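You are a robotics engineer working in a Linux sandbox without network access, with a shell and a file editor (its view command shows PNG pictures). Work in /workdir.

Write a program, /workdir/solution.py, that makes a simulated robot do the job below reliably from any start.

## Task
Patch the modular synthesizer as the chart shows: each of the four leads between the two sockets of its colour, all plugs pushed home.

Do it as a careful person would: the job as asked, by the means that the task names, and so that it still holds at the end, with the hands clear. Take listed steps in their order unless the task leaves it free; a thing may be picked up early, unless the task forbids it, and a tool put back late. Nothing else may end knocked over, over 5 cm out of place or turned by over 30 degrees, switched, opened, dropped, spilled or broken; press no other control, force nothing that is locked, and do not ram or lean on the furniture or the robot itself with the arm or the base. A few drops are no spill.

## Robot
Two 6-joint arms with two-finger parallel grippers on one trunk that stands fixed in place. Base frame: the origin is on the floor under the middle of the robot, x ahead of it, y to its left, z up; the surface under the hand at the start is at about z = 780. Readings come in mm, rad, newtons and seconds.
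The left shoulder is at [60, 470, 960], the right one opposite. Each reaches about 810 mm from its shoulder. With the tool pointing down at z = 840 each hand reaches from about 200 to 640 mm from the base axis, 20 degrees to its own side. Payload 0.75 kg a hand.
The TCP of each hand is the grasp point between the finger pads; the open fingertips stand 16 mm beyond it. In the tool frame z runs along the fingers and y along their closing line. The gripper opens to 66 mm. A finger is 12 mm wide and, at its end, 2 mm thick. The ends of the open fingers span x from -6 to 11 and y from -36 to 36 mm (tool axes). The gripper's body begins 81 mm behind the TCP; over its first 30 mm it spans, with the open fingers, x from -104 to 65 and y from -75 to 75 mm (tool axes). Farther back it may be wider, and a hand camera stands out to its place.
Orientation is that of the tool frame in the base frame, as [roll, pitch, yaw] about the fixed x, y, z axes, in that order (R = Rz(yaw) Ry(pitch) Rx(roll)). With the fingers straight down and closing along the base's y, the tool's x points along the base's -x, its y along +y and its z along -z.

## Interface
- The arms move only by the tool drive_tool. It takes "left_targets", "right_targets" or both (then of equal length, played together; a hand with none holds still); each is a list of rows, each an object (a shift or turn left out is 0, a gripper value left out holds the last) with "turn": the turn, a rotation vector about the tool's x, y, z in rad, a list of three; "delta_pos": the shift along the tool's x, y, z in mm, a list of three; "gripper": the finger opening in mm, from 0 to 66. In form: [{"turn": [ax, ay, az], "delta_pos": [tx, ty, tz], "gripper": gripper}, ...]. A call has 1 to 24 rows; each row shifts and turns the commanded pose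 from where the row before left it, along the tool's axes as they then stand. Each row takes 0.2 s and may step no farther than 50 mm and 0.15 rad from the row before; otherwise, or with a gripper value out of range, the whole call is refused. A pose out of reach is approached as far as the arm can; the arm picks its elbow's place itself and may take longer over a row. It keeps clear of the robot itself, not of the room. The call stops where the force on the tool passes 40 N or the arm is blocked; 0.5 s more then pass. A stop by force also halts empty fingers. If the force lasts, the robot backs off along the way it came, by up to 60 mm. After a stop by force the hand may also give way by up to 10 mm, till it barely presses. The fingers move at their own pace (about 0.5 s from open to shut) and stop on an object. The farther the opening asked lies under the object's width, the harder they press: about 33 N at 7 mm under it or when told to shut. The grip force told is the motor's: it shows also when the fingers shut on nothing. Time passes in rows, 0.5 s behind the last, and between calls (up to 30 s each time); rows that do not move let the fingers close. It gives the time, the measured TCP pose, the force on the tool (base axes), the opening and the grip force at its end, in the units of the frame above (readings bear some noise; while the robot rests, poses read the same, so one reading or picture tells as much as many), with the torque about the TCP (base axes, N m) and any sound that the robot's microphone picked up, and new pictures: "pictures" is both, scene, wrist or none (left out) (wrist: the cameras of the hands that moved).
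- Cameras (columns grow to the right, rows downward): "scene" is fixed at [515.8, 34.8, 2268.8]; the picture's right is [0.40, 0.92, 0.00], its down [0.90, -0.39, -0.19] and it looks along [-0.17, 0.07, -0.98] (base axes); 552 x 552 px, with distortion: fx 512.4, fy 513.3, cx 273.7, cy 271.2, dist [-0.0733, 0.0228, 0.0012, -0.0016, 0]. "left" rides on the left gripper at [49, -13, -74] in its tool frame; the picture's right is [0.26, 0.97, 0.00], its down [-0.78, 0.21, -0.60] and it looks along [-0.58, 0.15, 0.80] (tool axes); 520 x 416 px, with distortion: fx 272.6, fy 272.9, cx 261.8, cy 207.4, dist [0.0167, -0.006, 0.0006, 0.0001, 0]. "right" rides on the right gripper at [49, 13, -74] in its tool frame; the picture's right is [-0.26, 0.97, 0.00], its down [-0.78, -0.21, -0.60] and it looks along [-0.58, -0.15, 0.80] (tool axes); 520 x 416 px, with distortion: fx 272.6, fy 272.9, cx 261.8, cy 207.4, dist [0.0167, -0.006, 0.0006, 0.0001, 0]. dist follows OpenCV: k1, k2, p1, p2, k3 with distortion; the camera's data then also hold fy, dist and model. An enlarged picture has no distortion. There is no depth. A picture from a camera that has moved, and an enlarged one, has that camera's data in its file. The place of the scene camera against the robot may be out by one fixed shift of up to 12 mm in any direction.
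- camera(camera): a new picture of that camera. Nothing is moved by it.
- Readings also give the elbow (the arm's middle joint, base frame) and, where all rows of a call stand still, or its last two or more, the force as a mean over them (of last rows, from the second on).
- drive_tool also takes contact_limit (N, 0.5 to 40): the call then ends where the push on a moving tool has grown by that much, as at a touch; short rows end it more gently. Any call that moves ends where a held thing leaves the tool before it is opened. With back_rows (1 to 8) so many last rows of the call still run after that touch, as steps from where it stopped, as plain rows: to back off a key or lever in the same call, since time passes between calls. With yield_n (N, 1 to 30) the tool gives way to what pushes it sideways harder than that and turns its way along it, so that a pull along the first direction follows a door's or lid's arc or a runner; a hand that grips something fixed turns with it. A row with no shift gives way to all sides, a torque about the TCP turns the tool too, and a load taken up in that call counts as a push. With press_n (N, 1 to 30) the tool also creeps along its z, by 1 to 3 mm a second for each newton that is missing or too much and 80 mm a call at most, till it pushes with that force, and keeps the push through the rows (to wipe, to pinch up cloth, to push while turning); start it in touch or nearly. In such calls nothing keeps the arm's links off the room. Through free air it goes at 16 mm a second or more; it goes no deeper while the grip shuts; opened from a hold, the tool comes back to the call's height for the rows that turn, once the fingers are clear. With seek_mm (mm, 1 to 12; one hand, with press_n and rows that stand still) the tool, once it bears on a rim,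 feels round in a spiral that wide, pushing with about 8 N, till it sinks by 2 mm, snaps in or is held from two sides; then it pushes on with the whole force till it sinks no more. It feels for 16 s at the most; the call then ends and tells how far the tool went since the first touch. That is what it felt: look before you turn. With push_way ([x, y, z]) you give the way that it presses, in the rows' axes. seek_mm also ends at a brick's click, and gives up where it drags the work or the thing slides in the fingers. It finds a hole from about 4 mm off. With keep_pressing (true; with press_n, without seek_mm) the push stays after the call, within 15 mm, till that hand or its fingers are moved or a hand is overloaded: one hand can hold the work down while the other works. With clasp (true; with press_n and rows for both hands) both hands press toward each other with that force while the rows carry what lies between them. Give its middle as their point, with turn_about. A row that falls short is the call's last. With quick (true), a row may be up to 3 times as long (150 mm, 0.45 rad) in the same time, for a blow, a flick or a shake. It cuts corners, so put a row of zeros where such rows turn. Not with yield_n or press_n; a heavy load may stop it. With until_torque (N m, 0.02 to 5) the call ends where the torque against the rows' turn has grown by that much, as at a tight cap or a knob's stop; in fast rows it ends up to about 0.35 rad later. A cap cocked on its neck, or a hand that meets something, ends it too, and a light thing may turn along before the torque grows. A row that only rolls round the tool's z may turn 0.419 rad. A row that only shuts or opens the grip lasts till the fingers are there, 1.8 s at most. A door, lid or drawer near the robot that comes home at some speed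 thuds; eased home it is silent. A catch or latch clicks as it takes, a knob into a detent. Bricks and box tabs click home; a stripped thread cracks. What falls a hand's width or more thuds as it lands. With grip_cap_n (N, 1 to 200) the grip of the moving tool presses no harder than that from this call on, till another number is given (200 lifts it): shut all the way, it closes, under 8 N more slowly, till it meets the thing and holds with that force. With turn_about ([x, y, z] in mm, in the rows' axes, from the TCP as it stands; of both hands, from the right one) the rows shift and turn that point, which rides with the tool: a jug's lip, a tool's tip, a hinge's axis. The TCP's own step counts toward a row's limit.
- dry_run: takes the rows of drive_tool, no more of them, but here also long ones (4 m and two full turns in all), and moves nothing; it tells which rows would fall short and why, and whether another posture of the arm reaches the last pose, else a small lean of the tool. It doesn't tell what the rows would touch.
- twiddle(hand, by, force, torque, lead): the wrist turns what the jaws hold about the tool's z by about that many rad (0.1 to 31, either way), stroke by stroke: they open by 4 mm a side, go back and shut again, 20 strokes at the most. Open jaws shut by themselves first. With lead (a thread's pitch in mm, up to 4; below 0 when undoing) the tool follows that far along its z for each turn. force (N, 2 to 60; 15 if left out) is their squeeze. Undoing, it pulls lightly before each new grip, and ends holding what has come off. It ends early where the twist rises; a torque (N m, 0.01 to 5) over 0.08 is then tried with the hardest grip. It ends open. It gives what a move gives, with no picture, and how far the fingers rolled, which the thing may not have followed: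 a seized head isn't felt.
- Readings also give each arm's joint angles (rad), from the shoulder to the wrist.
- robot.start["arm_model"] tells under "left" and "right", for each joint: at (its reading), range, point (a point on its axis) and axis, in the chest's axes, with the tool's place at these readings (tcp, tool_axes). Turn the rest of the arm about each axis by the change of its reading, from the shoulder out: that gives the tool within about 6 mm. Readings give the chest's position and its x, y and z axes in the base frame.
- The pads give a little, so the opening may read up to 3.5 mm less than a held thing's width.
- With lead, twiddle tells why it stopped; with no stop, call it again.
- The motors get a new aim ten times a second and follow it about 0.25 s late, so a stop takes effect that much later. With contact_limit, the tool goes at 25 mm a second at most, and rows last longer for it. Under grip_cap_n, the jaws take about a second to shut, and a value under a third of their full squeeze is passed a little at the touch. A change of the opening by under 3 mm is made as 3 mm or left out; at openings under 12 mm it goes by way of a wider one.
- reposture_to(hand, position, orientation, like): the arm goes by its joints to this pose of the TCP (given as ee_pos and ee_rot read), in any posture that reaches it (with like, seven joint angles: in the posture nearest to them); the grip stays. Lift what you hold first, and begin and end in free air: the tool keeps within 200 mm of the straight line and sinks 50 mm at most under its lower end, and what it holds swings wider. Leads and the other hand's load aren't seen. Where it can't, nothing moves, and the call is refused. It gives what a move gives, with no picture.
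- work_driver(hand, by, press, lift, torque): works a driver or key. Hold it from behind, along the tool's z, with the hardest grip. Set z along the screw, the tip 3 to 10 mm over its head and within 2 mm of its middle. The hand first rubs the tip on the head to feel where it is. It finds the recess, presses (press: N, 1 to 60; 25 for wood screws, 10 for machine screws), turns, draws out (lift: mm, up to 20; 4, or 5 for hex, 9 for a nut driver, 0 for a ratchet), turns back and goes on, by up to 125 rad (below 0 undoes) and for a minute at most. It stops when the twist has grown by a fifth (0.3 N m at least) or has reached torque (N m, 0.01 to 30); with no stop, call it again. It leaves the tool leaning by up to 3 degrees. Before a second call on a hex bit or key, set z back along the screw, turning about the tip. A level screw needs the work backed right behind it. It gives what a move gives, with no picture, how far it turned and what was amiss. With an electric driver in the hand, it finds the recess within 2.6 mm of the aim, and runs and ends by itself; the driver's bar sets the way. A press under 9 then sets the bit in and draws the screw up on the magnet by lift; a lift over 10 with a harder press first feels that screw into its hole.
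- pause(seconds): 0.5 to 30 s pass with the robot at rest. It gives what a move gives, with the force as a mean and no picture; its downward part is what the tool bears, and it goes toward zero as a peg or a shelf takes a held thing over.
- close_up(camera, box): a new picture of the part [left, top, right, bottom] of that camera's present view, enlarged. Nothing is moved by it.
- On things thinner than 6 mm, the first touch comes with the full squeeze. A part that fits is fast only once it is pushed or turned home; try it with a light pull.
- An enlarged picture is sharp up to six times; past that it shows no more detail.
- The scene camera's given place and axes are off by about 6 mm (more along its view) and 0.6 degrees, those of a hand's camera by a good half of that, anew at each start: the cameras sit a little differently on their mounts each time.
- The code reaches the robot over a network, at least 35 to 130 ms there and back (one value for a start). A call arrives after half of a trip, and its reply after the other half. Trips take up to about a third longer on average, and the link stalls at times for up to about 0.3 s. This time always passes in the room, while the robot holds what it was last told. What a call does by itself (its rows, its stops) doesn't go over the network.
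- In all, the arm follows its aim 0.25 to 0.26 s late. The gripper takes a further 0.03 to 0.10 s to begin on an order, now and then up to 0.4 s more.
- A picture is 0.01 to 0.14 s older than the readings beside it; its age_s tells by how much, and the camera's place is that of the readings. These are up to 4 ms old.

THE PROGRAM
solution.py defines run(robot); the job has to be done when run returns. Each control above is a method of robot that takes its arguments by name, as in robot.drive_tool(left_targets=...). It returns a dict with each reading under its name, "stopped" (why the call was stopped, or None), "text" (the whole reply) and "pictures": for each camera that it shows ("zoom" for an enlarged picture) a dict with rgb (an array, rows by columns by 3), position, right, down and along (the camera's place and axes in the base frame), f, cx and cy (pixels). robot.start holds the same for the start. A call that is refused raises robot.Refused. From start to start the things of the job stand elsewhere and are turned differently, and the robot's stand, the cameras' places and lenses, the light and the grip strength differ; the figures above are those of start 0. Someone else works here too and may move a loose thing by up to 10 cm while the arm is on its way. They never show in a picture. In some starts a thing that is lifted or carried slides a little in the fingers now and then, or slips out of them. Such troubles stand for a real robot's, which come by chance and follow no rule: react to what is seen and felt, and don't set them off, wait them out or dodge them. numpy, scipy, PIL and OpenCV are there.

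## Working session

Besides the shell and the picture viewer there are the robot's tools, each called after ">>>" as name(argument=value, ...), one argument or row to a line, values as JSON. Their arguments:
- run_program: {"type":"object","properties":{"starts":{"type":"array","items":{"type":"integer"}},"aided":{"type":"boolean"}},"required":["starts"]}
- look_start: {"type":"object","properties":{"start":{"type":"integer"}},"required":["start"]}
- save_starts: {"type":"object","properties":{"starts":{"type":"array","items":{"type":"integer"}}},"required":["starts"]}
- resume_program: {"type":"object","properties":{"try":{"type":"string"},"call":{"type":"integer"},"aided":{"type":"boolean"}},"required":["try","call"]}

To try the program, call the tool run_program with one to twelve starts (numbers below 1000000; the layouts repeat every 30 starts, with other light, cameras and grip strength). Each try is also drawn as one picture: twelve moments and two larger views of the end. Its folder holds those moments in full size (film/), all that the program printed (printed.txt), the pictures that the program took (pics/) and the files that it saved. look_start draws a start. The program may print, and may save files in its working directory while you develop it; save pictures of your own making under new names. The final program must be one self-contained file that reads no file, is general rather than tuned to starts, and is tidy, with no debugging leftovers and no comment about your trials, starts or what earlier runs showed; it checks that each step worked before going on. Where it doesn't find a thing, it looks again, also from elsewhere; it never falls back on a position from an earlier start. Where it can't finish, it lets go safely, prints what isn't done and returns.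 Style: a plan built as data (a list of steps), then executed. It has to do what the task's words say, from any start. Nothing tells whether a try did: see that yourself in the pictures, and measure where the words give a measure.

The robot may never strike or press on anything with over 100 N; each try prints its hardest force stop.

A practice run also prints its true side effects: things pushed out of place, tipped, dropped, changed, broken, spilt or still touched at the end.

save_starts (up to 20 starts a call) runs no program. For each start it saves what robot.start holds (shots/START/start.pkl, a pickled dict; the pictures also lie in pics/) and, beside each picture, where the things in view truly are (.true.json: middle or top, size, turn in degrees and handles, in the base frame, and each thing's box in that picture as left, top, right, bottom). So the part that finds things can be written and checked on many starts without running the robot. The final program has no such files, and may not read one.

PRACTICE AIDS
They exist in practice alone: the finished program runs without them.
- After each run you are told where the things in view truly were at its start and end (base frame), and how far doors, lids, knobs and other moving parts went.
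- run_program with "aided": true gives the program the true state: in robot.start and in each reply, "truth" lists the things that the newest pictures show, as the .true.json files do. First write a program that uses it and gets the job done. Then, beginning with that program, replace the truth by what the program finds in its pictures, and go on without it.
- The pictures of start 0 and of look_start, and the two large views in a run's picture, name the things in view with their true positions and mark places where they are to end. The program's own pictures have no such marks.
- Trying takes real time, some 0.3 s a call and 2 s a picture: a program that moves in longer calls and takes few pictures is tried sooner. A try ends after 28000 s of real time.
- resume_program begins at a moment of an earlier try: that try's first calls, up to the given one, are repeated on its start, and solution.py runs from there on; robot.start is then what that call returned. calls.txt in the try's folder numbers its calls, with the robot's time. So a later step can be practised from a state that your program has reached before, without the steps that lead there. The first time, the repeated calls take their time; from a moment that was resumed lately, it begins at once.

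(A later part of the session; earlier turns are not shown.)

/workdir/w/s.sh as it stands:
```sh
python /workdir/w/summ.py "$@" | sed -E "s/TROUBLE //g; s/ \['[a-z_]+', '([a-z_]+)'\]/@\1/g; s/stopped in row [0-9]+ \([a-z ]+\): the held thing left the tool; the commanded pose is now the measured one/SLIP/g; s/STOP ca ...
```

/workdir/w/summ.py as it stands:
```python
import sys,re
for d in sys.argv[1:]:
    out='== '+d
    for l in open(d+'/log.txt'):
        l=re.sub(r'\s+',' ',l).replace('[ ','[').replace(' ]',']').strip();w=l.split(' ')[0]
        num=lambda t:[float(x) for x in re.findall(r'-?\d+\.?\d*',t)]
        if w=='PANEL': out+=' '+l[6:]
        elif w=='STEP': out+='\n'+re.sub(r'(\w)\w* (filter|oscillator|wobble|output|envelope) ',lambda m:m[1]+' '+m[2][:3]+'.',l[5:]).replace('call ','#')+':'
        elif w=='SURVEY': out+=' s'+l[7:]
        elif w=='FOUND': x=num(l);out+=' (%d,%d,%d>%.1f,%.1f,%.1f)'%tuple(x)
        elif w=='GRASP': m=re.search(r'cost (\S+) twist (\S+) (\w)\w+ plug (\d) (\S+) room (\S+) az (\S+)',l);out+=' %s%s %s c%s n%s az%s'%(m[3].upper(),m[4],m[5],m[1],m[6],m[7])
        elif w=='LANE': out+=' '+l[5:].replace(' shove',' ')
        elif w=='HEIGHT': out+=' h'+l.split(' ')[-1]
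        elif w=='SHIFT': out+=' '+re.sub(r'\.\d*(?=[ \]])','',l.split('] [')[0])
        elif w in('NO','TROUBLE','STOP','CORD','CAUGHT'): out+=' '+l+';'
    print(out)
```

>>> run_program(
  starts=[20,21,22,23,24,25,26,27,28,29,68,77],
)

```text
start 20: the program ran to its end; ended at 1139 s after 666 calls; force stops 0; side effects: none; picture: runs/049_start20/film.png
truly, at the start (base frame, mm): red patch lead middle [405.0, 287.0, 783.0]; red patch plug middle [354.0, 202.0, 785.0], turned -178.0 degrees; red patch plug middle [395.0, 189.0, 785.0], turned 179.0 degrees; green patch lead middle [513.0, 327.0, 783.0]; green patch plug middle [460.0, 243.0, 785.0], turned 177.0 degrees; green patch plug middle [501.0, 228.0, 785.0], turned 172.0 degrees; yellow patch lead middle [360.0, -337.0, 783.0]; yellow patch plug middle [344.0, -239.0, 785.0], turned -175.0 degrees; yellow patch plug middle [388.0, -242.0, 785.0], turned -173.0 degrees; blue patch lead middle [535.0, -380.0, 783.0]; blue patch plug middle [463.0, -311.0, 785.0], turned -137.0 degrees; blue patch plug middle [500.0, -287.0, 785.0], turned -128.0 degrees; wobble knob middle [490.0, 91.0, 838.0], turned to -0.0 degrees (shut -135.0, open 135.0); oscillator knob middle [486.0, 32.0, 838.0], turned to -0.0 degrees (shut -135.0, open 135.0); output knob middle [476.0, -145.0, 838.0], turned to -0.0 degrees (shut -135.0, open 135.0); filter knob middle [483.0, -27.0, 838.0], turned to -0.0 degrees (shut -135.0, open 135.0)
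truly, at the end (base frame, mm): red patch lead middle [463.0, 19.0, 912.0]; red patch plug middle [432.0, -10.0, 842.0], turned 179.0 degrees; green patch lead middle [461.0, 40.0, 912.0]; green patch plug middle [439.0, 108.0, 842.0], turned 119.0 degrees; yellow patch lead middle [454.0, -83.0, 925.0]; yellow patch plug middle [425.0, -128.0, 842.0], turned 50.0 degrees; yellow patch plug middle [415.0, -38.0, 842.0], turned -23.0 degrees; blue patch lead middle [440.0, -123.0, 918.0]; blue patch plug middle [395.0, -154.0, 842.0], turned 94.0 degrees; blue patch plug middle [398.0, -95.0, 842.0], turned -25.0 degrees; output knob middle [476.0, -145.0, 838.0], turned to -0.0 degrees (shut -135.0, open 135.0)
truly, parts that move: wobble knob turns from -135 (shut) to 135 (open) degrees: -0 at the start, -0 to -0 on the way, -0 at the end; oscillator knob turns from -135 (shut) to 135 (open) degrees: -0 at the start, -0 to -0 on the way, -0 at the end; output knob turns from -135 (shut) to 135 (open) degrees: -0 at the start, -0 to -0 on the way, -0 at the end; filter knob turns from -135 (shut) to 135 (open) degrees: -0 at the start, -0 to -0 on the way, -0 at the end; envelope knob turns from -135 (shut) to 135 (open) degrees: -0 at the start, -0 to -0 on the way, -0 at the end; step one button slides from 0 (shut) to 3 (open) mm: -0 at the start, -0 to -0 on the way, -0 at the end; step two button slides from 0 (shut) to 3 (open) mm: -0 at the start, -0 to -0 on the way, -0 at the end; step three button slides from 0 (shut) to 3 (open) mm: -0 at the start, -0 to -0 on the way, -0 at the end
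All four leads are patched, and all plugs were seen to be home.

start 21: the program ran to its end; ended at 1363 s after 727 calls; force stops 0; side effects: none; picture: runs/049_start21/film.png
truly, at the start (base frame, mm): red patch lead middle [391.0, 266.0, 783.0]; red patch plug middle [359.0, 172.0, 785.0], turned -166.0 degrees; red patch plug middle [402.0, 168.0, 785.0], turned -168.0 degrees; green patch lead middle [480.0, 242.0, 783.0]; green patch plug middle [499.0, 145.0, 785.0], turned -139.0 degrees; green patch plug middle [539.0, 163.0, 785.0], turned -144.0 degrees; yellow patch lead middle [402.0, -416.0, 783.0]; yellow patch plug middle [372.0, -322.0, 785.0], turned -167.0 degrees; yellow patch plug middle [416.0, -318.0, 785.0], turned -164.0 degrees; blue patch lead middle [481.0, -421.0, 783.0]; blue patch plug middle [486.0, -322.0, 785.0], turned 174.0 degrees; blue patch plug middle [528.0, -334.0, 785.0], turned -177.0 degrees; wobble knob middle [515.0, 23.0, 838.0], turned to -0.0 degrees (shut -135.0, open 135.0); oscillator knob middle [500.0, -34.0, 838.0], turned to -0.0 degrees (shut -135.0, open 135.0); modular synthesizer middle [446.0, -81.0, 806.0], turned -105.0 degrees; filter knob middle [485.0, -91.0, 838.0], turned to -0.0 degrees (shut -135.0, open 135.0)
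truly, at the end (base frame, mm): red patch lead middle [472.0, -34.0, 913.0]; green patch lead middle [451.0, -5.0, 933.0]; yellow patch lead middle [447.0, -137.0, 924.0]; yellow patch plug middle [408.0, -178.0, 842.0], turned 56.0 degrees; blue patch lead middle [408.0, -177.0, 931.0]; blue patch plug middle [373.0, -198.0, 842.0], turned 65.0 degrees; blue patch plug middle [388.0, -141.0, 842.0], turned -22.0 degrees; output knob middle [454.0, -205.0, 838.0], turned to -0.0 degrees (shut -135.0, open 135.0); envelope knob middle [469.0, -148.0, 838.0], turned to -0.0 degrees (shut -135.0, open 135.0)
truly, parts that move: wobble knob turns from -135 (shut) to 135 (open) degrees: -0 at the start, -0 to -0 on the way, -0 at the end; oscillator knob turns from -135 (shut) to 135 (open) degrees: -0 at the start, -0 to -0 on the way, -0 at the end; filter knob turns from -135 (shut) to 135 (open) degrees: -0 at the start, -0 to -0 on the way, -0 at the end; output knob turns from -135 (shut) to 135 (open) degrees: -0 at the start, -0 to -0 on the way, -0 at the end; envelope knob turns from -135 (shut) to 135 (open) degrees: -0 at the start, -0 to -0 on the way, -0 at the end; step five button slides from 0 (shut) to 3 (open) mm: -0 at the start, -0 to -0 on the way, -0 at the end; step four button slides from 0 (shut) to 3 (open) mm: -0 at the start, -0 to -0 on the way, -0 at the end; step one button slides from 0 (shut) to 3 (open) mm: -0 at the start, -0 to -0 on the way, -0 at the end
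All four leads are patched, and all plugs were seen to be home.

start 22: the program ran to its end; ended at 1506 s after 830 calls; force stops 0; side effects: none; picture: runs/049_start22/film.png
truly, at the start (base frame, mm): red patch lead middle [259.0, 325.0, 783.0]; red patch plug middle [242.0, 227.0, 785.0], turned -157.0 degrees; red patch plug middle [286.0, 230.0, 785.0], turned -160.0 degrees; green patch lead middle [460.0, 319.0, 783.0]; green patch plug middle [411.0, 233.0, 785.0], turned -180.0 degrees; green patch plug middle [454.0, 220.0, 785.0], turned 175.0 degrees; yellow patch lead middle [284.0, -319.0, 783.0]; yellow patch plug middle [278.0, -221.0, 785.0], turned 179.0 degrees; yellow patch plug middle [322.0, -228.0, 785.0], turned -179.0 degrees; blue patch lead middle [427.0, -322.0, 783.0]; blue patch plug middle [424.0, -223.0, 785.0], turned 179.0 degrees; blue patch plug middle [468.0, -231.0, 785.0], turned -172.0 degrees; output knob middle [390.0, -99.0, 838.0], turned to -0.0 degrees (shut -135.0, open 135.0); envelope knob middle [389.0, -40.0, 838.0], turned to -0.0 degrees (shut -135.0, open 135.0); filter knob middle [387.0, 19.0, 838.0], turned to -0.0 degrees (shut -135.0, open 135.0); wobble knob middle [384.0, 137.0, 838.0], turned to -0.0 degrees (shut -135.0, open 135.0)
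truly, at the end (base frame, mm): red patch lead middle [361.0, 70.0, 910.0]; red patch plug middle [306.0, 62.0, 842.0], turned 95.0 degrees; red patch plug middle [335.0, 31.0, 842.0], turned -159.0 degrees; green patch lead middle [344.0, 86.0, 914.0]; green patch plug middle [305.0, 31.0, 842.0], turned 132.0 degrees; green patch plug middle [332.0, 149.0, 842.0], turned -155.0 degrees; yellow patch lead middle [357.0, -41.0, 929.0]; yellow patch plug middle [338.0, -87.0, 842.0], turned 63.0 degrees; yellow patch plug middle [321.0, 2.0, 842.0], turned -22.0 degrees; blue patch lead middle [317.0, -94.0, 937.0]; blue patch plug middle [311.0, -115.0, 842.0], turned -50.0 degrees; blue patch plug middle [309.0, -56.0, 842.0], turned -34.0 degrees; wobble knob middle [384.0, 137.0, 838.0], turned to -0.0 degrees (shut -135.0, open 135.0); output knob middle [390.0, -99.0, 838.0], turned to -0.0 degrees (shut -135.0, open 135.0); oscillator knob middle [386.0, 78.0, 838.0], turned to -0.0 degrees (shut -135.0, open 135.0); envelope knob middle [389.0, -40.0, 838.0], turned to -0.0 degrees (shut -135.0, open 135.0)
truly, parts that move: output knob turns from -135 (shut) to 135 (open) degrees: -0 at the start, -0 to -0 on the way, -0 at the end; envelope knob turns from -135 (shut) to 135 (open) degrees: -0 at the start, -0 to -0 on the way, -0 at the end; filter knob turns from -135 (shut) to 135 (open) degrees: -0 at the start, -0 to -0 on the way, -0 at the end; wobble knob turns from -135 (shut) to 135 (open) degrees: -0 at the start, -0 to -0 on the way, -0 at the end; oscillator knob turns from -135 (shut) to 135 (open) degrees: -0 at the start, -0 to -0 on the way, -0 at the end; step one button slides from 0 (shut) to 3 (open) mm: -0 at the start, -0 to -0 on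 the way, -0 at the end; step two button slides from 0 (shut) to 3 (open) mm: -0 at the start, -0 to -0 on the way, -0 at the end; step three button slides from 0 (shut) to 3 (open) mm: -0 at the start, -0 to -0 on the way, -0 at the end
All four leads are patched, and all plugs were seen to be home.

start 23: the program ran to its end; ended at 1117 s after 713 calls; force stops 0; side effects: none; picture: runs/049_start23/film.png
truly, at the start (base frame, mm): red patch lead middle [353.0, 247.0, 783.0]; red patch plug middle [353.0, 148.0, 785.0], turned -146.0 degrees; red patch plug middle [396.0, 158.0, 785.0], turned -149.0 degrees; green patch lead middle [544.0, 255.0, 783.0]; green patch plug middle [514.0, 161.0, 785.0], turned -168.0 degrees; green patch plug middle [558.0, 157.0, 785.0], turned -173.0 degrees; yellow patch lead middle [405.0, -398.0, 783.0]; yellow patch plug middle [400.0, -299.0, 785.0], turned 179.0 degrees; yellow patch plug middle [443.0, -307.0, 785.0], turned -179.0 degrees; blue patch lead middle [500.0, -419.0, 783.0]; blue patch plug middle [512.0, -320.0, 785.0], turned 171.0 degrees; blue patch plug middle [553.0, -335.0, 785.0], turned 180.0 degrees; wobble knob middle [494.0, 47.0, 838.0], turned to -0.0 degrees (shut -135.0, open 135.0); oscillator knob middle [500.0, -11.0, 838.0], turned to -0.0 degrees (shut -135.0, open 135.0); filter knob middle [507.0, -70.0, 838.0], turned to -0.0 degrees (shut -135.0, open 135.0); modular synthesizer middle [467.0, -74.0, 806.0], turned -84.0 degrees
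truly, at the end (base frame, mm): red patch lead middle [476.0, -26.0, 915.0]; green patch lead middle [456.0, -5.0, 929.0]; green patch plug middle [441.0, 55.0, 842.0], turned 138.0 degrees; yellow patch lead middle [480.0, -134.0, 930.0]; yellow patch plug middle [467.0, -179.0, 842.0], turned 52.0 degrees; blue patch lead middle [449.0, -189.0, 935.0]; blue patch plug middle [442.0, -210.0, 842.0], turned -106.0 degrees; blue patch plug middle [435.0, -151.0, 842.0], turned -26.0 degrees
truly, parts that move: wobble knob turns from -135 (shut) to 135 (open) degrees: -0 at the start, -0 to -0 on the way, 0 at the end; oscillator knob turns from -135 (shut) to 135 (open) degrees: -0 at the start, -0 to -0 on the way, 0 at the end; filter knob turns from -135 (shut) to 135 (open) degrees: -0 at the start, -0 to -0 on the way, 0 at the end; envelope knob turns from -135 (shut) to 135 (open) degrees: -0 at the start, -0 to -0 on the way, 0 at the end; output knob turns from -135 (shut) to 135 (open) degrees: -0 at the start, -0 to -0 on the way, 0 at the end; spare channel fader slides from 0 (shut) to 72 (open) mm: 0 at the start, 0 to 0 on the way, 0 at the end; guitar channel fader slides from 0 (shut) to 72 (open) mm: 0 at the start, 0 to 0 on the way, 0 at the end; master fader slides from 0 (shut) to 72 (open) mm: 0 at the start, 0 to 0 on the way, 0 at the end
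All four leads are patched, and all plugs were seen to be home.

start 24: the program ran to its end; ended at 1275 s after 712 calls; force stops 0; side effects: none; picture: runs/049_start24/film.png
truly, at the start (base frame, mm): red patch lead middle [291.0, 335.0, 783.0]; red patch plug middle [312.0, 238.0, 785.0], turned -141.0 degrees; red patch plug middle [352.0, 257.0, 785.0], turned -139.0 degrees; green patch lead middle [494.0, 353.0, 783.0]; green patch plug middle [441.0, 270.0, 785.0], turned 177.0 degrees; green patch plug middle [483.0, 255.0, 785.0], turned 172.0 degrees; yellow patch lead middle [301.0, -332.0, 783.0]; yellow patch plug middle [331.0, -237.0, 785.0], turned -30.0 degrees; yellow patch plug middle [369.0, -260.0, 785.0], turned 141.0 degrees; blue patch lead middle [514.0, -301.0, 783.0]; blue patch plug middle [475.0, -210.0, 785.0], turned -160.0 degrees; blue patch plug middle [518.0, -202.0, 785.0], turned -151.0 degrees; output knob middle [447.0, -100.0, 838.0], turned to -0.0 degrees (shut -135.0, open 135.0); envelope knob middle [452.0, -42.0, 838.0], turned to -0.0 degrees (shut -135.0, open 135.0); wobble knob middle [467.0, 135.0, 838.0], turned to -0.0 degrees (shut -135.0, open 135.0); oscillator knob middle [462.0, 76.0, 838.0], turned to -0.0 degrees (shut -135.0, open 135.0)
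truly, at the end (base frame, mm): red patch lead middle [435.0, 65.0, 916.0]; red patch plug middle [381.0, 69.0, 842.0], turned 98.0 degrees; red patch plug middle [406.0, 35.0, 842.0], turned -157.0 degrees; green patch lead middle [434.0, 86.0, 916.0]; green patch plug middle [416.0, 153.0, 842.0], turned 133.0 degrees; green patch plug middle [376.0, 38.0, 842.0], turned -164.0 degrees; yellow patch lead middle [419.0, -37.0, 930.0]; blue patch lead middle [388.0, -82.0, 934.0]; blue patch plug middle [371.0, -49.0, 842.0], turned -25.0 degrees; output knob middle [447.0, -100.0, 838.0], turned to 0.0 degrees (shut -135.0, open 135.0); wobble knob middle [467.0, 135.0, 838.0], turned to 0.0 degrees (shut -135.0, open 135.0)
truly, parts that move: output knob turns from -135 (shut) to 135 (open) degrees: -0 at the start, -0 to -0 on the way, 0 at the end; envelope knob turns from -135 (shut) to 135 (open) degrees: -0 at the start, -0 to -0 on the way, 0 at the end; wobble knob turns from -135 (shut) to 135 (open) degrees: -0 at the start, -0 to -0 on the way, 0 at the end; oscillator knob turns from -135 (shut) to 135 (open) degrees: -0 at the start, -0 to -0 on the way, 0 at the end; filter knob turns from -135 (shut) to 135 (open) degrees: -0 at the start, -0 to -0 on the way, 0 at the end; step one button slides from 0 (shut) to 3 (open) mm: -0 at the start, -0 to -0 on the way, -0 at the end; step two button slides from 0 (shut) to 3 (open) mm: -0 at the start, -0 to -0 on the way, -0 at the end; step three button slides from 0 (shut) to 3 (open) mm: -0 at the start, -0 to -0 on the way, -0 at the end
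All four leads are patched, and all plugs were seen to be home.

start 25: the program ran to its end; ended at 1065 s after 645 calls; force stops 0; side effects: none; picture: runs/049_start25/film.png
truly, at the start (base frame, mm): red patch lead middle [288.0, 366.0, 783.0]; red patch plug middle [326.0, 275.0, 785.0], turned -137.0 degrees; red patch plug middle [362.0, 301.0, 785.0], turned -137.0 degrees; green patch lead middle [443.0, 410.0, 783.0]; green patch plug middle [424.0, 312.0, 785.0], turned -161.0 degrees; green patch plug middle [468.0, 314.0, 785.0], turned -167.0 degrees; yellow patch lead middle [322.0, -281.0, 783.0]; yellow patch plug middle [307.0, -183.0, 785.0], turned -175.0 degrees; yellow patch plug middle [351.0, -186.0, 785.0], turned -173.0 degrees; blue patch lead middle [464.0, -291.0, 783.0]; blue patch plug middle [442.0, -194.0, 785.0], turned -140.0 degrees; blue patch plug middle [486.0, -194.0, 785.0], turned -131.0 degrees; output knob middle [471.0, -52.0, 838.0], turned to -0.0 degrees (shut -135.0, open 135.0); envelope knob middle [472.0, 7.0, 838.0], turned to -0.0 degrees (shut -135.0, open 135.0); filter knob middle [474.0, 66.0, 838.0], turned to -0.0 degrees (shut -135.0, open 135.0); wobble knob middle [477.0, 184.0, 838.0], turned to -0.0 degrees (shut -135.0, open 135.0)
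truly, at the end (base frame, mm): red patch lead middle [446.0, 117.0, 918.0]; red patch plug middle [395.0, 113.0, 842.0], turned 123.0 degrees; green patch lead middle [438.0, 137.0, 925.0]; green patch plug middle [425.0, 199.0, 842.0], turned 134.0 degrees; green patch plug middle [392.0, 82.0, 842.0], turned -155.0 degrees; yellow patch lead middle [445.0, 11.0, 926.0]; yellow patch plug middle [419.0, -37.0, 842.0], turned 78.0 degrees; yellow patch plug middle [407.0, 53.0, 842.0], turned 3.0 degrees; blue patch lead middle [435.0, -31.0, 915.0]; blue patch plug middle [391.0, -64.0, 842.0], turned 112.0 degrees; blue patch plug middle [392.0, -5.0, 842.0], turned -11.0 degrees; wobble knob middle [477.0, 184.0, 838.0], turned to 0.0 degrees (shut -135.0, open 135.0)
truly, parts that move: output knob turns from -135 (shut) to 135 (open) degrees: -0 at the start, -0 to -0 on the way, 0 at the end; envelope knob turns from -135 (shut) to 135 (open) degrees: -0 at the start, -0 to -0 on the way, 0 at the end; filter knob turns from -135 (shut) to 135 (open) degrees: -0 at the start, -0 to -0 on the way, 0 at the end; wobble knob turns from -135 (shut) to 135 (open) degrees: -0 at the start, -0 to -0 on the way, 0 at the end; oscillator knob turns from -135 (shut) to 135 (open) degrees: -0 at the start, -0 to -0 on the way, 0 at the end; step four button slides from 0 (shut) to 3 (open) mm: -0 at the start, -0 to -0 on the way, -0 at the end; step three button slides from 0 (shut) to 3 (open) mm: -0 at the start, -0 to -0 on the way, -0 at the end; drums channel fader slides from 0 (shut) to 72 (open) mm: 0 at the start, 0 to 0 on the way, 0 at the end
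All four leads are patched, and all plugs were seen to be home.

start 26: the program ran to its end; ended at 1245 s after 736 calls; force stops 0; side effects: none; picture: runs/049_start26/film.png
truly, at the start (base frame, mm): red patch lead middle [467.0, 298.0, 783.0]; red patch plug middle [432.0, 205.0, 785.0], turned -168.0 degrees; red patch plug middle [475.0, 199.0, 785.0], turned -170.0 degrees; green patch lead middle [597.0, 282.0, 783.0]; green patch plug middle [564.0, 189.0, 785.0], turned -169.0 degrees; green patch plug middle [608.0, 184.0, 785.0], turned -175.0 degrees; yellow patch lead middle [446.0, -386.0, 783.0]; yellow patch plug middle [453.0, -287.0, 785.0], turned -27.0 degrees; yellow patch plug middle [495.0, -300.0, 785.0], turned 164.0 degrees; blue patch lead middle [570.0, -343.0, 783.0]; blue patch plug middle [536.0, -250.0, 785.0], turned -163.0 degrees; blue patch plug middle [579.0, -245.0, 785.0], turned -154.0 degrees; wobble knob middle [522.0, 90.0, 838.0], turned to -0.0 degrees (shut -135.0, open 135.0); output knob middle [518.0, -146.0, 838.0], turned to -0.0 degrees (shut -135.0, open 135.0); oscillator knob middle [521.0, 31.0, 838.0], turned to -0.0 degrees (shut -135.0, open 135.0); envelope knob middle [519.0, -87.0, 838.0], turned to -0.0 degrees (shut -135.0, open 135.0)
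truly, at the end (base frame, mm): red patch lead middle [497.0, 20.0, 912.0]; red patch plug middle [441.0, 18.0, 842.0], turned 103.0 degrees; red patch plug middle [468.0, -13.0, 842.0], turned 178.0 degrees; green patch lead middle [477.0, 43.0, 929.0]; green patch plug middle [470.0, 104.0, 842.0], turned 124.0 degrees; green patch plug middle [439.0, -13.0, 842.0], turned -177.0 degrees; yellow patch lead middle [490.0, -84.0, 928.0]; yellow patch plug middle [467.0, -131.0, 842.0], turned 77.0 degrees; yellow patch plug middle [453.0, -42.0, 842.0], turned -24.0 degrees; blue patch lead middle [452.0, -139.0, 935.0]; blue patch plug middle [438.0, -159.0, 842.0], turned -77.0 degrees; blue patch plug middle [439.0, -100.0, 842.0], turned -24.0 degrees
truly, parts that move: wobble knob turns from -135 (shut) to 135 (open) degrees: -0 at the start, -0 to -0 on the way, 0 at the end; output knob turns from -135 (shut) to 135 (open) degrees: -0 at the start, -0 to -0 on the way, 0 at the end; oscillator knob turns from -135 (shut) to 135 (open) degrees: -0 at the start, -0 to -0 on the way, 0 at the end; envelope knob turns from -135 (shut) to 135 (open) degrees: -0 at the start, -0 to -0 on the way, 0 at the end; filter knob turns from -135 (shut) to 135 (open) degrees: -0 at the start, -0 to -0 on the way, 0 at the end; drums channel fader slides from 0 (shut) to 72 (open) mm: 0 at the start, 0 to 0 on the way, 0 at the end; tape channel fader slides from 0 (shut) to 72 (open) mm: 0 at the start, 0 to 0 on the way, 0 at the end; step one button slides from 0 (shut) to 3 (open) mm: -0 at the start, -0 to -0 on the way, -0 at the end
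All four leads are patched, and all plugs were seen to be home.

start 27: the program ran to its end; ended at 1388 s after 721 calls; force stops 0; side effects: none; picture: runs/049_start27/film.png
truly, at the start (base frame, mm): red patch lead middle [475.0, 389.0, 783.0]; red patch plug middle [448.0, 293.0, 785.0], turned -162.0 degrees; red patch plug middle [492.0, 291.0, 785.0], turned -165.0 degrees; green patch lead middle [589.0, 377.0, 783.0]; green patch plug middle [559.0, 283.0, 785.0], turned -168.0 degrees; green patch plug middle [603.0, 279.0, 785.0], turned -173.0 degrees; yellow patch lead middle [400.0, -335.0, 783.0]; yellow patch plug middle [417.0, -238.0, 785.0], turned -31.0 degrees; yellow patch plug middle [457.0, -255.0, 785.0], turned 130.0 degrees; blue patch lead middle [503.0, -299.0, 783.0]; blue patch plug middle [533.0, -205.0, 785.0], turned 159.0 degrees; blue patch plug middle [571.0, -227.0, 785.0], turned 168.0 degrees; wobble knob middle [509.0, 136.0, 838.0], turned to -0.0 degrees (shut -135.0, open 135.0); oscillator knob middle [513.0, 77.0, 838.0], turned to -0.0 degrees (shut -135.0, open 135.0); output knob middle [525.0, -99.0, 838.0], turned to -0.0 degrees (shut -135.0, open 135.0); filter knob middle [517.0, 18.0, 838.0], turned to -0.0 degrees (shut -135.0, open 135.0)
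truly, at the end (base frame, mm): red patch lead middle [491.0, 62.0, 912.0]; green patch lead middle [481.0, 82.0, 920.0]; green patch plug middle [456.0, 146.0, 842.0], turned 131.0 degrees; green patch plug middle [434.0, 26.0, 842.0], turned -163.0 degrees; yellow patch lead middle [486.0, -43.0, 931.0]; yellow patch plug middle [473.0, -89.0, 842.0], turned 72.0 degrees; yellow patch plug middle [451.0, -1.0, 842.0], turned 1.0 degrees; blue patch lead middle [454.0, -99.0, 936.0]; blue patch plug middle [447.0, -119.0, 842.0], turned -76.0 degrees; blue patch plug middle [443.0, -60.0, 842.0], turned -23.0 degrees
truly, parts that move: wobble knob turns from -135 (shut) to 135 (open) degrees: -0 at the start, -0 to -0 on the way, 0 at the end; oscillator knob turns from -135 (shut) to 135 (open) degrees: -0 at the start, -0 to -0 on the way, 0 at the end; output knob turns from -135 (shut) to 135 (open) degrees: -0 at the start, -0 to -0 on the way, 0 at the end; filter knob turns from -135 (shut) to 135 (open) degrees: -0 at the start, -0 to -0 on the way, 0 at the end; envelope knob turns from -135 (shut) to 135 (open) degrees: -0 at the start, -0 to -0 on the way, 0 at the end; spare channel fader slides from 0 (shut) to 72 (open) mm: 0 at the start, 0 to 0 on the way, 0 at the end; master fader slides from 0 (shut) to 72 (open) mm: 0 at the start, 0 to 0 on the way, 0 at the end; guitar channel fader slides from 0 (shut) to 72 (open) mm: 0 at the start, 0 to 0 on the way, 0 at the end
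patch blue output level: the blue lead is not in the fingers
All four leads are patched, and all plugs were seen to be home.

start 28: the program ran to its end; ended at 1295 s after 758 calls; force stops 0; side effects: none; picture: runs/049_start28/film.png
truly, at the start (base frame, mm): red patch lead middle [315.0, 335.0, 783.0]; red patch plug middle [297.0, 238.0, 785.0], turned -157.0 degrees; red patch plug middle [341.0, 240.0, 785.0], turned -160.0 degrees; green patch lead middle [502.0, 366.0, 783.0]; green patch plug middle [453.0, 280.0, 785.0], turned -180.0 degrees; green patch plug middle [495.0, 267.0, 785.0], turned 175.0 degrees; yellow patch lead middle [380.0, -312.0, 783.0]; yellow patch plug middle [349.0, -218.0, 785.0], turned -167.0 degrees; yellow patch plug middle [393.0, -215.0, 785.0], turned -164.0 degrees; blue patch lead middle [489.0, -331.0, 783.0]; blue patch plug middle [441.0, -244.0, 785.0], turned -126.0 degrees; blue patch plug middle [483.0, -232.0, 785.0], turned -145.0 degrees; output knob middle [452.0, -108.0, 838.0], turned to -0.0 degrees (shut -135.0, open 135.0); envelope knob middle [453.0, -49.0, 838.0], turned to -0.0 degrees (shut -135.0, open 135.0); wobble knob middle [455.0, 128.0, 838.0], turned to -0.0 degrees (shut -135.0, open 135.0); filter knob middle [453.0, 10.0, 838.0], turned to -0.0 degrees (shut -135.0, open 135.0)
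truly, at the end (base frame, mm): red patch lead middle [427.0, 58.0, 917.0]; red patch plug middle [374.0, 56.0, 842.0], turned 113.0 degrees; red patch plug middle [401.0, 25.0, 842.0], turned -159.0 degrees; green patch lead middle [423.0, 81.0, 919.0]; green patch plug middle [403.0, 143.0, 842.0], turned 129.0 degrees; green patch plug middle [371.0, 25.0, 842.0], turned -156.0 degrees; yellow patch lead middle [423.0, -46.0, 928.0]; yellow patch plug middle [400.0, -93.0, 842.0], turned 71.0 degrees; blue patch lead middle [408.0, -91.0, 925.0]; blue patch plug middle [372.0, -121.0, 842.0], turned 83.0 degrees; output knob middle [452.0, -108.0, 838.0], turned to 0.0 degrees (shut -135.0, open 135.0); wobble knob middle [455.0, 128.0, 838.0], turned to 0.0 degrees (shut -135.0, open 135.0); envelope knob middle [453.0, -49.0, 838.0], turned to 0.0 degrees (shut -135.0, open 135.0); oscillator knob middle [454.0, 69.0, 838.0], turned to 0.0 degrees (shut -135.0, open 135.0)
truly, parts that move: output knob turns from -135 (shut) to 135 (open) degrees: -0 at the start, -0 to -0 on the way, 0 at the end; envelope knob turns from -135 (shut) to 135 (open) degrees: -0 at the start, -0 to -0 on the way, 0 at the end; wobble knob turns from -135 (shut) to 135 (open) degrees: -0 at the start, -0 to -0 on the way, 0 at the end; filter knob turns from -135 (shut) to 135 (open) degrees: -0 at the start, -0 to -0 on the way, 0 at the end; oscillator knob turns from -135 (shut) to 135 (open) degrees: -0 at the start, -0 to -0 on the way, 0 at the end; drums channel fader slides from 0 (shut) to 72 (open) mm: 0 at the start, 0 to 0 on the way, 0 at the end; step one button slides from 0 (shut) to 3 (open) mm: -0 at the start, -0 to -0 on the way, -0 at the end; step two button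 slides from 0 (shut) to 3 (open) mm: -0 at the start, -0 to -0 on the way, -0 at the end
All four leads are patched, and all plugs were seen to be home.

start 29: the program ran to its end; ended at 1427 s after 850 calls; force stops 0; side effects: none; picture: runs/049_start29/film.png
truly, at the start (base frame, mm): red patch lead middle [335.0, 388.0, 783.0]; red patch plug middle [259.0, 324.0, 785.0], turned 164.0 degrees; red patch plug middle [295.0, 298.0, 785.0], turned 161.0 degrees; green patch lead middle [411.0, 411.0, 783.0]; green patch plug middle [388.0, 314.0, 785.0], turned -164.0 degrees; green patch plug middle [432.0, 314.0, 785.0], turned -169.0 degrees; yellow patch lead middle [252.0, -244.0, 783.0]; yellow patch plug middle [243.0, -146.0, 785.0], turned -179.0 degrees; yellow patch plug middle [286.0, -152.0, 785.0], turned -177.0 degrees; blue patch lead middle [391.0, -278.0, 783.0]; blue patch plug middle [347.0, -189.0, 785.0], turned -119.0 degrees; blue patch plug middle [390.0, -179.0, 785.0], turned -148.0 degrees; output knob middle [393.0, -37.0, 838.0], turned to -0.0 degrees (shut -135.0, open 135.0); envelope knob middle [387.0, 21.0, 838.0], turned to -0.0 degrees (shut -135.0, open 135.0); filter knob middle [381.0, 80.0, 838.0], turned to -0.0 degrees (shut -135.0, open 135.0); modular synthesizer middle [342.0, 76.0, 806.0], turned -85.0 degrees
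truly, at the end (base frame, mm): red patch lead middle [358.0, 122.0, 905.0]; red patch plug middle [298.0, 118.0, 842.0], turned 93.0 degrees; green patch lead middle [336.0, 145.0, 926.0]; green patch plug middle [317.0, 207.0, 842.0], turned 139.0 degrees; green patch plug middle [299.0, 86.0, 842.0], turned -157.0 degrees; yellow patch lead middle [362.0, 21.0, 924.0]; yellow patch plug middle [340.0, -28.0, 842.0], turned 62.0 degrees; yellow patch plug middle [316.0, 59.0, 842.0], turned 1.0 degrees; blue patch lead middle [355.0, -19.0, 909.0]; blue patch plug middle [314.0, -59.0, 842.0], turned 148.0 degrees; blue patch plug middle [309.0, 0.0, 842.0], turned 36.0 degrees; wobble knob middle [370.0, 198.0, 838.0], turned to 0.0 degrees (shut -135.0, open 135.0)
truly, parts that move: output knob turns from -135 (shut) to 135 (open) degrees: -0 at the start, -0 to -0 on the way, 0 at the end; envelope knob turns from -135 (shut) to 135 (open) degrees: -0 at the start, -0 to -0 on the way, 0 at the end; filter knob turns from -135 (shut) to 135 (open) degrees: -0 at the start, -0 to -0 on the way, 0 at the end; wobble knob turns from -135 (shut) to 135 (open) degrees: -0 at the start, -0 to -0 on the way, 0 at the end; oscillator knob turns from -135 (shut) to 135 (open) degrees: -0 at the start, -0 to -0 on the way, 0 at the end; drums channel fader slides from 0 (shut) to 72 (open) mm: 0 at the start, 0 to 0 on the way, 0 at the end; spare channel fader slides from 0 (shut) to 72 (open) mm: 0 at the start, 0 to 0 on the way, 0 at the end; guitar channel fader slides from 0 (shut) to 72 (open) mm: 0 at the start, 0 to 0 on the way, 0 at the end
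All four leads are patched, and all plugs were seen to be home.

start 68: the program ran to its end; ended at 1422 s after 743 calls; force stops 0; side effects: none; picture: runs/049_start68/film.png
truly, at the start (base frame, mm): red patch lead middle [477.0, 245.0, 783.0]; red patch plug middle [445.0, 152.0, 785.0], turned -166.0 degrees; red patch plug middle [489.0, 147.0, 785.0], turned -168.0 degrees; green patch lead middle [627.0, 215.0, 783.0]; green patch plug middle [555.0, 147.0, 785.0], turned 159.0 degrees; green patch plug middle [592.0, 123.0, 785.0], turned -73.0 degrees; yellow patch lead middle [415.0, -427.0, 783.0]; yellow patch plug middle [434.0, -330.0, 785.0], turned 164.0 degrees; yellow patch plug middle [474.0, -348.0, 785.0], turned 175.0 degrees; blue patch lead middle [572.0, -428.0, 783.0]; blue patch plug middle [525.0, -341.0, 785.0], turned -120.0 degrees; blue patch plug middle [567.0, -329.0, 785.0], turned -146.0 degrees; patch chart middle [526.0, 512.0, 835.0], turned -89.0 degrees; compressor ratio knob middle [470.0, 951.0, 870.0], turned to 0.0 degrees (shut -135.0, open 135.0); equaliser in switch middle [467.0, 786.0, 728.0], turned to -18.0 degrees (shut -18.0, open 18.0); output knob middle [563.0, -205.0, 838.0], turned to -0.0 degrees (shut -135.0, open 135.0)
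truly, at the end (base frame, mm): red patch lead middle [556.0, -37.0, 894.0]; red patch plug middle [493.0, -37.0, 842.0], turned 108.0 degrees; green patch lead middle [506.0, 16.0, 876.0]; green patch plug middle [526.0, 48.0, 842.0], turned -106.0 degrees; yellow patch lead middle [534.0, -144.0, 930.0]; yellow patch plug middle [512.0, -188.0, 842.0], turned 53.0 degrees; yellow patch plug middle [502.0, -98.0, 842.0], turned -23.0 degrees; blue patch lead middle [521.0, -187.0, 925.0]; blue patch plug middle [482.0, -214.0, 842.0], turned 78.0 degrees; blue patch plug middle [486.0, -155.0, 842.0], turned -23.0 degrees
truly, parts that move: compressor ratio knob turns from -135 (shut) to 135 (open) degrees: 0 at the start, 0 to 0 on the way, 0 at the end; equaliser in switch turns from -18 (shut) to 18 (open) degrees: -18 at the start, -18 to -18 on the way, -18 at the end; output knob turns from -135 (shut) to 135 (open) degrees: -0 at the start, -0 to -0 on the way, 0 at the end; envelope knob turns from -135 (shut) to 135 (open) degrees: -0 at the start, -0 to -0 on the way, 0 at the end; filter knob turns from -135 (shut) to 135 (open) degrees: -0 at the start, -0 to -0 on the way, 0 at the end; wobble knob turns from -135 (shut) to 135 (open) degrees: -0 at the start, -0 to -0 on the way, 0 at the end; oscillator knob turns from -135 (shut) to 135 (open) degrees: -0 at the start, -0 to -0 on the way, 0 at the end; step four button slides from 0 (shut) to 3 (open) mm: -0 at the start, -0 to -0 on the way, -0 at the end
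patch green wobble sine: the green lead is not in the fingers
All four leads are patched, and all plugs were seen to be home.

start 77: the program ran to its end; ended at 1329 s after 743 calls; force stops 0; side effects: none; picture: runs/049_start77/film.png
truly, at the start (base frame, mm): red patch lead middle [459.0, 311.0, 783.0]; red patch plug middle [420.0, 221.0, 785.0], turned -168.0 degrees; red patch plug middle [464.0, 212.0, 785.0], turned 175.0 degrees; green patch lead middle [524.0, 324.0, 783.0]; green patch plug middle [513.0, 226.0, 785.0], turned -64.0 degrees; green patch plug middle [556.0, 231.0, 785.0], turned -155.0 degrees; yellow patch lead middle [486.0, -342.0, 783.0]; yellow patch plug middle [434.0, -258.0, 785.0], turned -153.0 degrees; yellow patch plug middle [476.0, -244.0, 785.0], turned -151.0 degrees; blue patch lead middle [638.0, -338.0, 783.0]; blue patch plug middle [566.0, -271.0, 785.0], turned -136.0 degrees; blue patch plug middle [602.0, -246.0, 785.0], turned -127.0 degrees; wobble knob middle [550.0, 96.0, 838.0], turned to -0.0 degrees (shut -135.0, open 135.0); oscillator knob middle [553.0, 37.0, 838.0], turned to -0.0 degrees (shut -135.0, open 135.0); modular synthesizer middle [516.0, -23.0, 806.0], turned -87.0 degrees; filter knob middle [556.0, -21.0, 838.0], turned to -0.0 degrees (shut -135.0, open 135.0)
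truly, at the end (base frame, mm): red patch lead middle [532.0, 26.0, 905.0]; red patch plug middle [474.0, 20.0, 842.0], turned 85.0 degrees; green patch lead middle [510.0, 46.0, 929.0]; green patch plug middle [498.0, 108.0, 842.0], turned 126.0 degrees; green patch plug middle [473.0, -11.0, 842.0], turned 179.0 degrees; yellow patch lead middle [526.0, -82.0, 930.0]; yellow patch plug middle [508.0, -128.0, 842.0], turned 60.0 degrees; yellow patch plug middle [489.0, -39.0, 842.0], turned -11.0 degrees; blue patch lead middle [457.0, -145.0, 917.0]; blue patch plug middle [479.0, -98.0, 842.0], turned 20.0 degrees; blue patch plug middle [482.0, -157.0, 842.0], turned 109.0 degrees
truly, parts that move: wobble knob turns from -135 (shut) to 135 (open) degrees: -0 at the start, -0 to -0 on the way, 0 at the end; oscillator knob turns from -135 (shut) to 135 (open) degrees: -0 at the start, -0 to -0 on the way, -0 at the end; filter knob turns from -135 (shut) to 135 (open) degrees: -0 at the start, -0 to -0 on the way, -0 at the end; output knob turns from -135 (shut) to 135 (open) degrees: -0 at the start, -0 to -0 on the way, -0 at the end; envelope knob turns from -135 (shut) to 135 (open) degrees: -0 at the start, -0 to -0 on the way, -0 at the end; step four button slides from 0 (shut) to 3 (open) mm: -0 at the start, -0 to -0 on the way, -0 at the end; spare channel fader slides from 0 (shut) to 72 (open) mm: 0 at the start, 0 to 0 on the way, 0 at the end; guitar channel fader slides from 0 (shut) to 72 (open) mm: 0 at the start, 0 to 0 on the way, 0 at the end
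patch red oscillator out: the plug sits badly in the fingers
All four leads are patched, and all plugs were seen to be home.
```

```bash
cd /workdir; cat > w/ends.py <<'E'
import sys,glob,cv2,numpy as np
ims=[]
for r in sys.argv[2:]:
    i=cv2.imread(sorted(glob.glob(r+'/s[0-9]*.png'))[-1])[50:300,130:530];i=cv2.resize(i,None,fx=1.15,fy=1.15,interpolation=cv2.INTER_CUBIC)
    cv2.putText(i,r.split('/')[-1],(3,14),0,0.5,(0,0,0),1);ims.append(i)
while len(ims)%4: ims.append(ims[0]*0)
cv2.imwrite(sys.argv[1],np.vstack([np.hstack(ims[k:k+4]) for k in range(0,len(ims),4)]))
E
python w/ends.py /tmp/m.png runs/049_*; for s in 22 27 29 68 77; do sh w/s.sh runs/049_start$s | cut -c1-420; done
```

```text
== runs/049_start22 s1 [346. 10. 830.] 0 r-78 g90 y-55 b90
r fil.in #43: s2 (-214,-99,-46>1.0,0.0,0.0) (-215,-55,-46>1.0,0.0,0.0) L1 A52 c2.8 n0.0 az24 [0 0 34] h127 v-57 0.0+0.0 h0.5
r osc.out #105: s3 (-181,-70,-33>-0.3,-0.7,-0.7) L0 A52 c0.7 n0.0 az-108 [0 0 34] h127 v-54 0.0+0.0 h0.4
y fil.out #167: s4 (247,-32,-44>-1.0,0.2,-0.0) (238,-75,-44>-1.0,0.2,-0.0) R0 A52 c1.6 n0.0 az-24 [0 0 34] h127 v-29 0.0+0.0 h0.4
y out.in #242: s5 (191,-56,-32>0.5,-0.6,-0.7) R0 A52 c0.7 n0.0 az108 [0 0 34] h127 v-37 0.0+0.0 h0.6
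g wob.sine #320: s6 CAUGHT 13 69 -4.0 80.0; CAUGHT 41 69 -4.0 44.0; (-201,112,-45>0.9,-0.3,0.0) (-215,70,-45>0.9,-0.3,0.0) L1 A60 c13.5 n0.0 az-144 SH c3 b0 L B90 to [-250 -0 -42. s7 (-374,142,-44>0.2,1.0,-0.0) NG SH c4 b0 L B75 to [-220 0 -42. s8 (-240,-16,-44>0.9,0.4,-0.1) (-218,4,-45>1.0,-0.1,-0.0) L1 A52 c2.2 n0.0 az24 [0 0 34] h127 v-12 0.0+0.0 h0.6
g fil.sweep #473: s9 (-210,-14,-42>0.1,-1.0,-0.2) L0 A45 c2.6 n0.0 az36 [33 -45 57] h150 v-87 0.0+0.0 h0.4
b env.out #546: s10 (244,70,-44>-1.0,0.2,-0.0) (254,113,-44>-1.0,0.2,-0.0) R1 A60 c7.0 n0.0 az-36 SH c2 b0 R B90 to [220 -0 -42. s11 (220,1,-44>-1.0,0.0,-0.0) (252,111,-44>-0.8,0.5,-0.0) R1 A52 c2.6 n0.0 az-36 [-33 -45 57] h150 v-85 0.0+0.0 h0.3
b out.level #662: s12 NG CORD 345.0 [176. -22. -45.]; SH c1 b59 R A90 to [218 -33 0.9 s13 (249,1,-41>0.8,0.6,-0.3) R0 B60 c2.2 n0.0 az132 [0 0 34] h127 v-40 0.0+0.0 h0.3
inspect #784: s14 h0.4 h0.7 h0.4 hinf h0.5 hinf hinf h0.2 h0.7 h0.5 h0.6
== runs/049_start27 s1 [468. 13. 830.] 3 r12 g122 y-61 b56
y fil.out #45: s2 (270,-40,-43>-0.9,0.5,0.0) (250,-79,-43>-0.9,0.5,-0.0) R0 A52 c1.8 n0.0 az0 [0 0 34] h127 v-37 0.0+0.0 h0.6
y out.in #104: s3 (187,-58,-30>0.4,-0.6,-0.7) R0 A52 c0.6 n0.0 az108 [0 0 34] h127 v-41 0.0+0.0 h0.2
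r fil.in #165: s4 (-276,34,-45>1.0,-0.1,-0.0) (-281,-9,-45>1.0,-0.1,0.0) L0 B45 c1.9 n0.0 az-0 [0 0 34] h127 v-12 0.0+0.0 h0.6
r osc.out #236: s5 (-198,1,-31>-0.6,-0.3,-0.7) L0 A45 c0.4 n0.0 az-96 [0 0 34] h127 v-40 0.0+0.0 h0.4
b env.out #305: s6 (250,75,-43>-0.8,0.6,0.0) (225,38,-43>-0.8,0.6,-0.0) R0 A52 c1.3 n0.0 az-24 [-25 -50 57] h150 v-89 0.0+0.0 h0.2
b out.level #377: s7 NG CORD 205.0 [166. -92. 43.]; SH c4 b134 R B75 to [175 -80 40.1 the blue lead is not in the fingers@take;
b out.level #416: s8 NG CORD 350.0 [180. 53. -45.]; SH c3 b104 R A75 to [192 -62 24.4 s9 (239,8,-40>0.7,0.7,-0.3) R0 B60 c2.8 n0.0 az108 [0 0 34] h127 v-40 0.0+0.0 h0.6
g fil.sweep #526: s10 (-256,144,-44>1.0,-0.1,-0.0) (-263,101,-44>1.0,-0.1,-0.0) L0 B52 c3.3 n0.0 az12 [9 -55 57] h150 v-97 0.0+0.0 h0.4
g wob.sine #597: s11 (-176,6,-27>-0.5,-0.1,-0.8) L0 A52 c0.7 n0.0 az-96 [0 0 34] h127 v-12 0.0+0.0 h0.4
inspect #668: s12 h0.9 h1.0 h-0.0 hinf h0.1 hinf h0.4 h0.4 h0.4 hinf h0.6 h0.5 h0.4
== runs/049_start29 s1 [349. 80. 830.] 6 r-39 g91 y-97 b4
y fil.out #44: s2 (213,-119,-45>-1.0,0.2,0.0) (223,-76,-45>-1.0,0.2,0.0) R1 A52 c3.1 n0.0 az0 [0 0 34] h127 v-75 0.0+0.0 h0.3
y out.in #110: s3 (179,-81,-31>0.3,-0.7,-0.7) R0 A45 c0.6 n0.0 az108 [0 0 34] h127 v-65 0.0+0.0 h0.3
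r fil.in #252: s4 (-226,-24,-45>0.8,-0.7,-0.0) (-255,-57,-45>0.7,-0.7,0.0) L0 A52 c1.9 n0.0 az-0 [0 0 34] h127 v-23 0.0+0.0 h0.5
r osc.out #333: s5 (-195,-20,-31>-0.6,-0.5,-0.7) L0 A45 c0.6 n0.0 az-108 [0 0 34] h127 v-40 0.0+0.0 h0.5
b env.out #405: s6 (267,-18,-45>-1.0,-0.1,0.0) (260,25,-45>-1.0,-0.1,0.0) R1 A52 c3.5 n0.0 az36 [0 0 34] h127 v-40 0.0+0.0 h0.6
b out.level #487: s7 (208,-17,-35>0.7,-0.5,-0.5) R0 A60 c1.7 n0.0 az108 [0 0 34] h127 v-40 0.0+0.0 h0.6
g fil.sweep #567: s8 (-235,68,-45>1.0,-0.1,0.0) (-230,112,-44>1.0,-0.1,0.0) L1 B38 c18.2 n0.7 az72 SH c3 b0 L B90 to [-220 -0 -42. s9 (-219,0,-44>1.0,-0.1,0.0) (-228,109,-44>0.9,0.4,0.0) L1 A45 c11.9 n1.2 az-36 SH c1 b0 L B90 to [-220 40 -42. s10 (-219,41,-44>1.0,-0.1,0.0) (-219,0,-44>1.0,-0.1,0.0) L0 A45 c7.4 n1.2 az24 [17 -53 57] h150 v-95 0.0+0.0 h0.4
g wob.sine #717: s11 (-175,-30,-26>-0.5,-0.3,-0.8) L0 A52 c0.6 n0.0 az-84 [0 0 34] h127 v-20 0.0+0.0 h0.5
inspect #790: s12 h1.1 hinf h6.1 h0.4 hinf h0.4 hinf h0.5 h0.6 h1.4 h0.3 h0.6 hinf hinf h0.6 h0.3
== runs/049_start68 s1 [513. -75. 830.] -3 r-75 g33 y-62 b31
r fil.in #45: s2 (-231,-53,-45>1.0,-0.1,0.0) (-233,-97,-45>1.0,-0.1,0.0) L0 A52 c2.8 n0.0 az-24 [0 0 34] h127 v-54 0.0+0.0 h0.2
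r osc.out #109: s3 (-185,-65,-32>-0.4,-0.7,-0.7) L0 A52 c0.9 n0.0 az-84 [0 0 34] h127 v-55 0.0+0.0 h0.3
y fil.out #166: s4 (253,-82,-44>-0.9,0.4,-0.0) (269,-41,-44>-0.9,0.4,0.0) R1 A52 c1.3 n0.0 az-24 [0 0 34] h127 v-41 0.0+0.0 h0.4
y out.in #244: s5 (191,-61,-32>0.5,-0.6,-0.7) R0 A52 c0.6 n0.0 az96 [0 0 34] h127 v-43 0.0+0.0 h0.9 h0.3
b env.out #318: s6 (244,52,-44>-0.9,-0.3,0.0) (258,10,-44>-0.9,-0.3,0.0) R0 B52 c3.1 n0.0 az-24 [-20 -52 57] h150 v-92 0.0+0.0 h0.3
b out.level #394: s7 (201,0,-34>0.7,-0.5,-0.6) R0 A60 c2.1 n0.6 az72 [0 0 34] h127 v-40 0.0+0.0 h0.6
g fil.sweep #473: s8 CAUGHT 14 15 4.0 4.0; CAUGHT 36 37 4.0 4.0; (-213,51,-44>0.9,-0.5,0.0) (-235,13,-44>0.9,-0.5,-0.0) L1 B60 c14.1 n0.0 az-24 SH c4 b0 L A90 to [-250 -40 -42. s9 (-245,-39,-44>1.0,0.0,-0.1) L0 A52 c2.2 n0.0 az-24 [-20 -52 57] h150 v-94 0.0+0.0 h0.2
g wob.sine #582: s10 (-173,61,-41>0.6,0.8,-0.2) L0 B30 c8.7 n0.0 az-0 SH NONE CORD 350.0 [-163. 71. -47.]; SH c3 b59 L B60 to [-227 -68 -35.8 the green lead is not in the fingers@take;
g wob.sine #627: s11 (-181,42,-40>0.6,0.8,-0.3) L0 A45 c2.4 n0.0 az12 [0 0 34] h127 v-12 0.0+0.0 h0.4
inspect #702: s12 h0.3 h0.4 h0.3 h0.4 hinf h0.4 h0.5 h0.6 h0.4
== runs/049_start77 s1 [503. -19. 830.] 3 r-62 g29 y-70 b57
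y fil.out #46: s2 (232,-92,-44>-1.0,-0.3,-0.0) (220,-50,-44>-1.0,-0.3,-0.0) R1 A52 c1.1 n0.0 az-12 [0 0 34] h127 v-54 0.0+0.0 h0.4
y out.in #112: s3 (187,-68,-31>0.4,-0.6,-0.7) R0 A52 c0.6 n0.0 az108 [0 0 34] h127 v-51 0.0+0.0 h0.3
r fil.in #181: s4 (-239,-40,-45>1.0,-0.2,0.0) (-249,-83,-45>1.0,-0.2,-0.0) L0 B45 c2.2 n0.0 az-0 [0 0 34] h127 v-42 0.0+0.0 h0.2
r osc.out #250: s5 (-187,-41,-31>-0.4,-0.6,-0.7) L0 A45 c0.5 n0.0 az-84 [0 0 34] h127 v-40 0.0+0.0 the plug sits badly in the fingers@over;
r osc.out #297: s6 (-176,-27,-27>-0.5,-0.3,-0.8) L0 A52 c0.9 n0.0 az-96 [0 0 34] h127 v-40 0.0+0.0 h0.6
g fil.sweep #365: s7 (-254,52,-45>1.0,0.1,0.0) (-251,8,-45>1.0,0.1,-0.0) L0 B52 c2.3 n0.0 az-0 [-3 -56 57] h150 v-97 0.0+0.0 h0.2
g wob.sine #435: s8 (-176,-15,-27>-0.5,-0.2,-0.8) L0 A52 c0.5 n0.0 az-96 [0 0 34] h127 v-12 0.0+0.0 h0.7
b env.out #505: s9 CAUGHT 24 25 4.0 6.0; CAUGHT 10 11 4.0 4.0; (251,40,-43>-0.8,-0.5,0.0) (228,77,-43>-0.8,-0.5,-0.0) R0 B60 c13.0 n0.0 az-24 SH c3 b0 R B90 to [250 -0 -42. s10 (243,1,-43>-1.0,0.2,0.0) R0 A52 c1.2 n0.0 az-24 [0 0 34] h127 v-40 0.0+0.0 h0.3
b out.level #615: s11 (266,59,-40>0.5,0.8,-0.3) R0 A52 c0.7 n0.0 az108 [0 0 34] h127 v-40 0.0+0.0 h0.2
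inspect #695: s12 h0.2 h0.3 hinf h0.5 h0.4 hinf h0.5 h0.2 h0.5 h0.3
```

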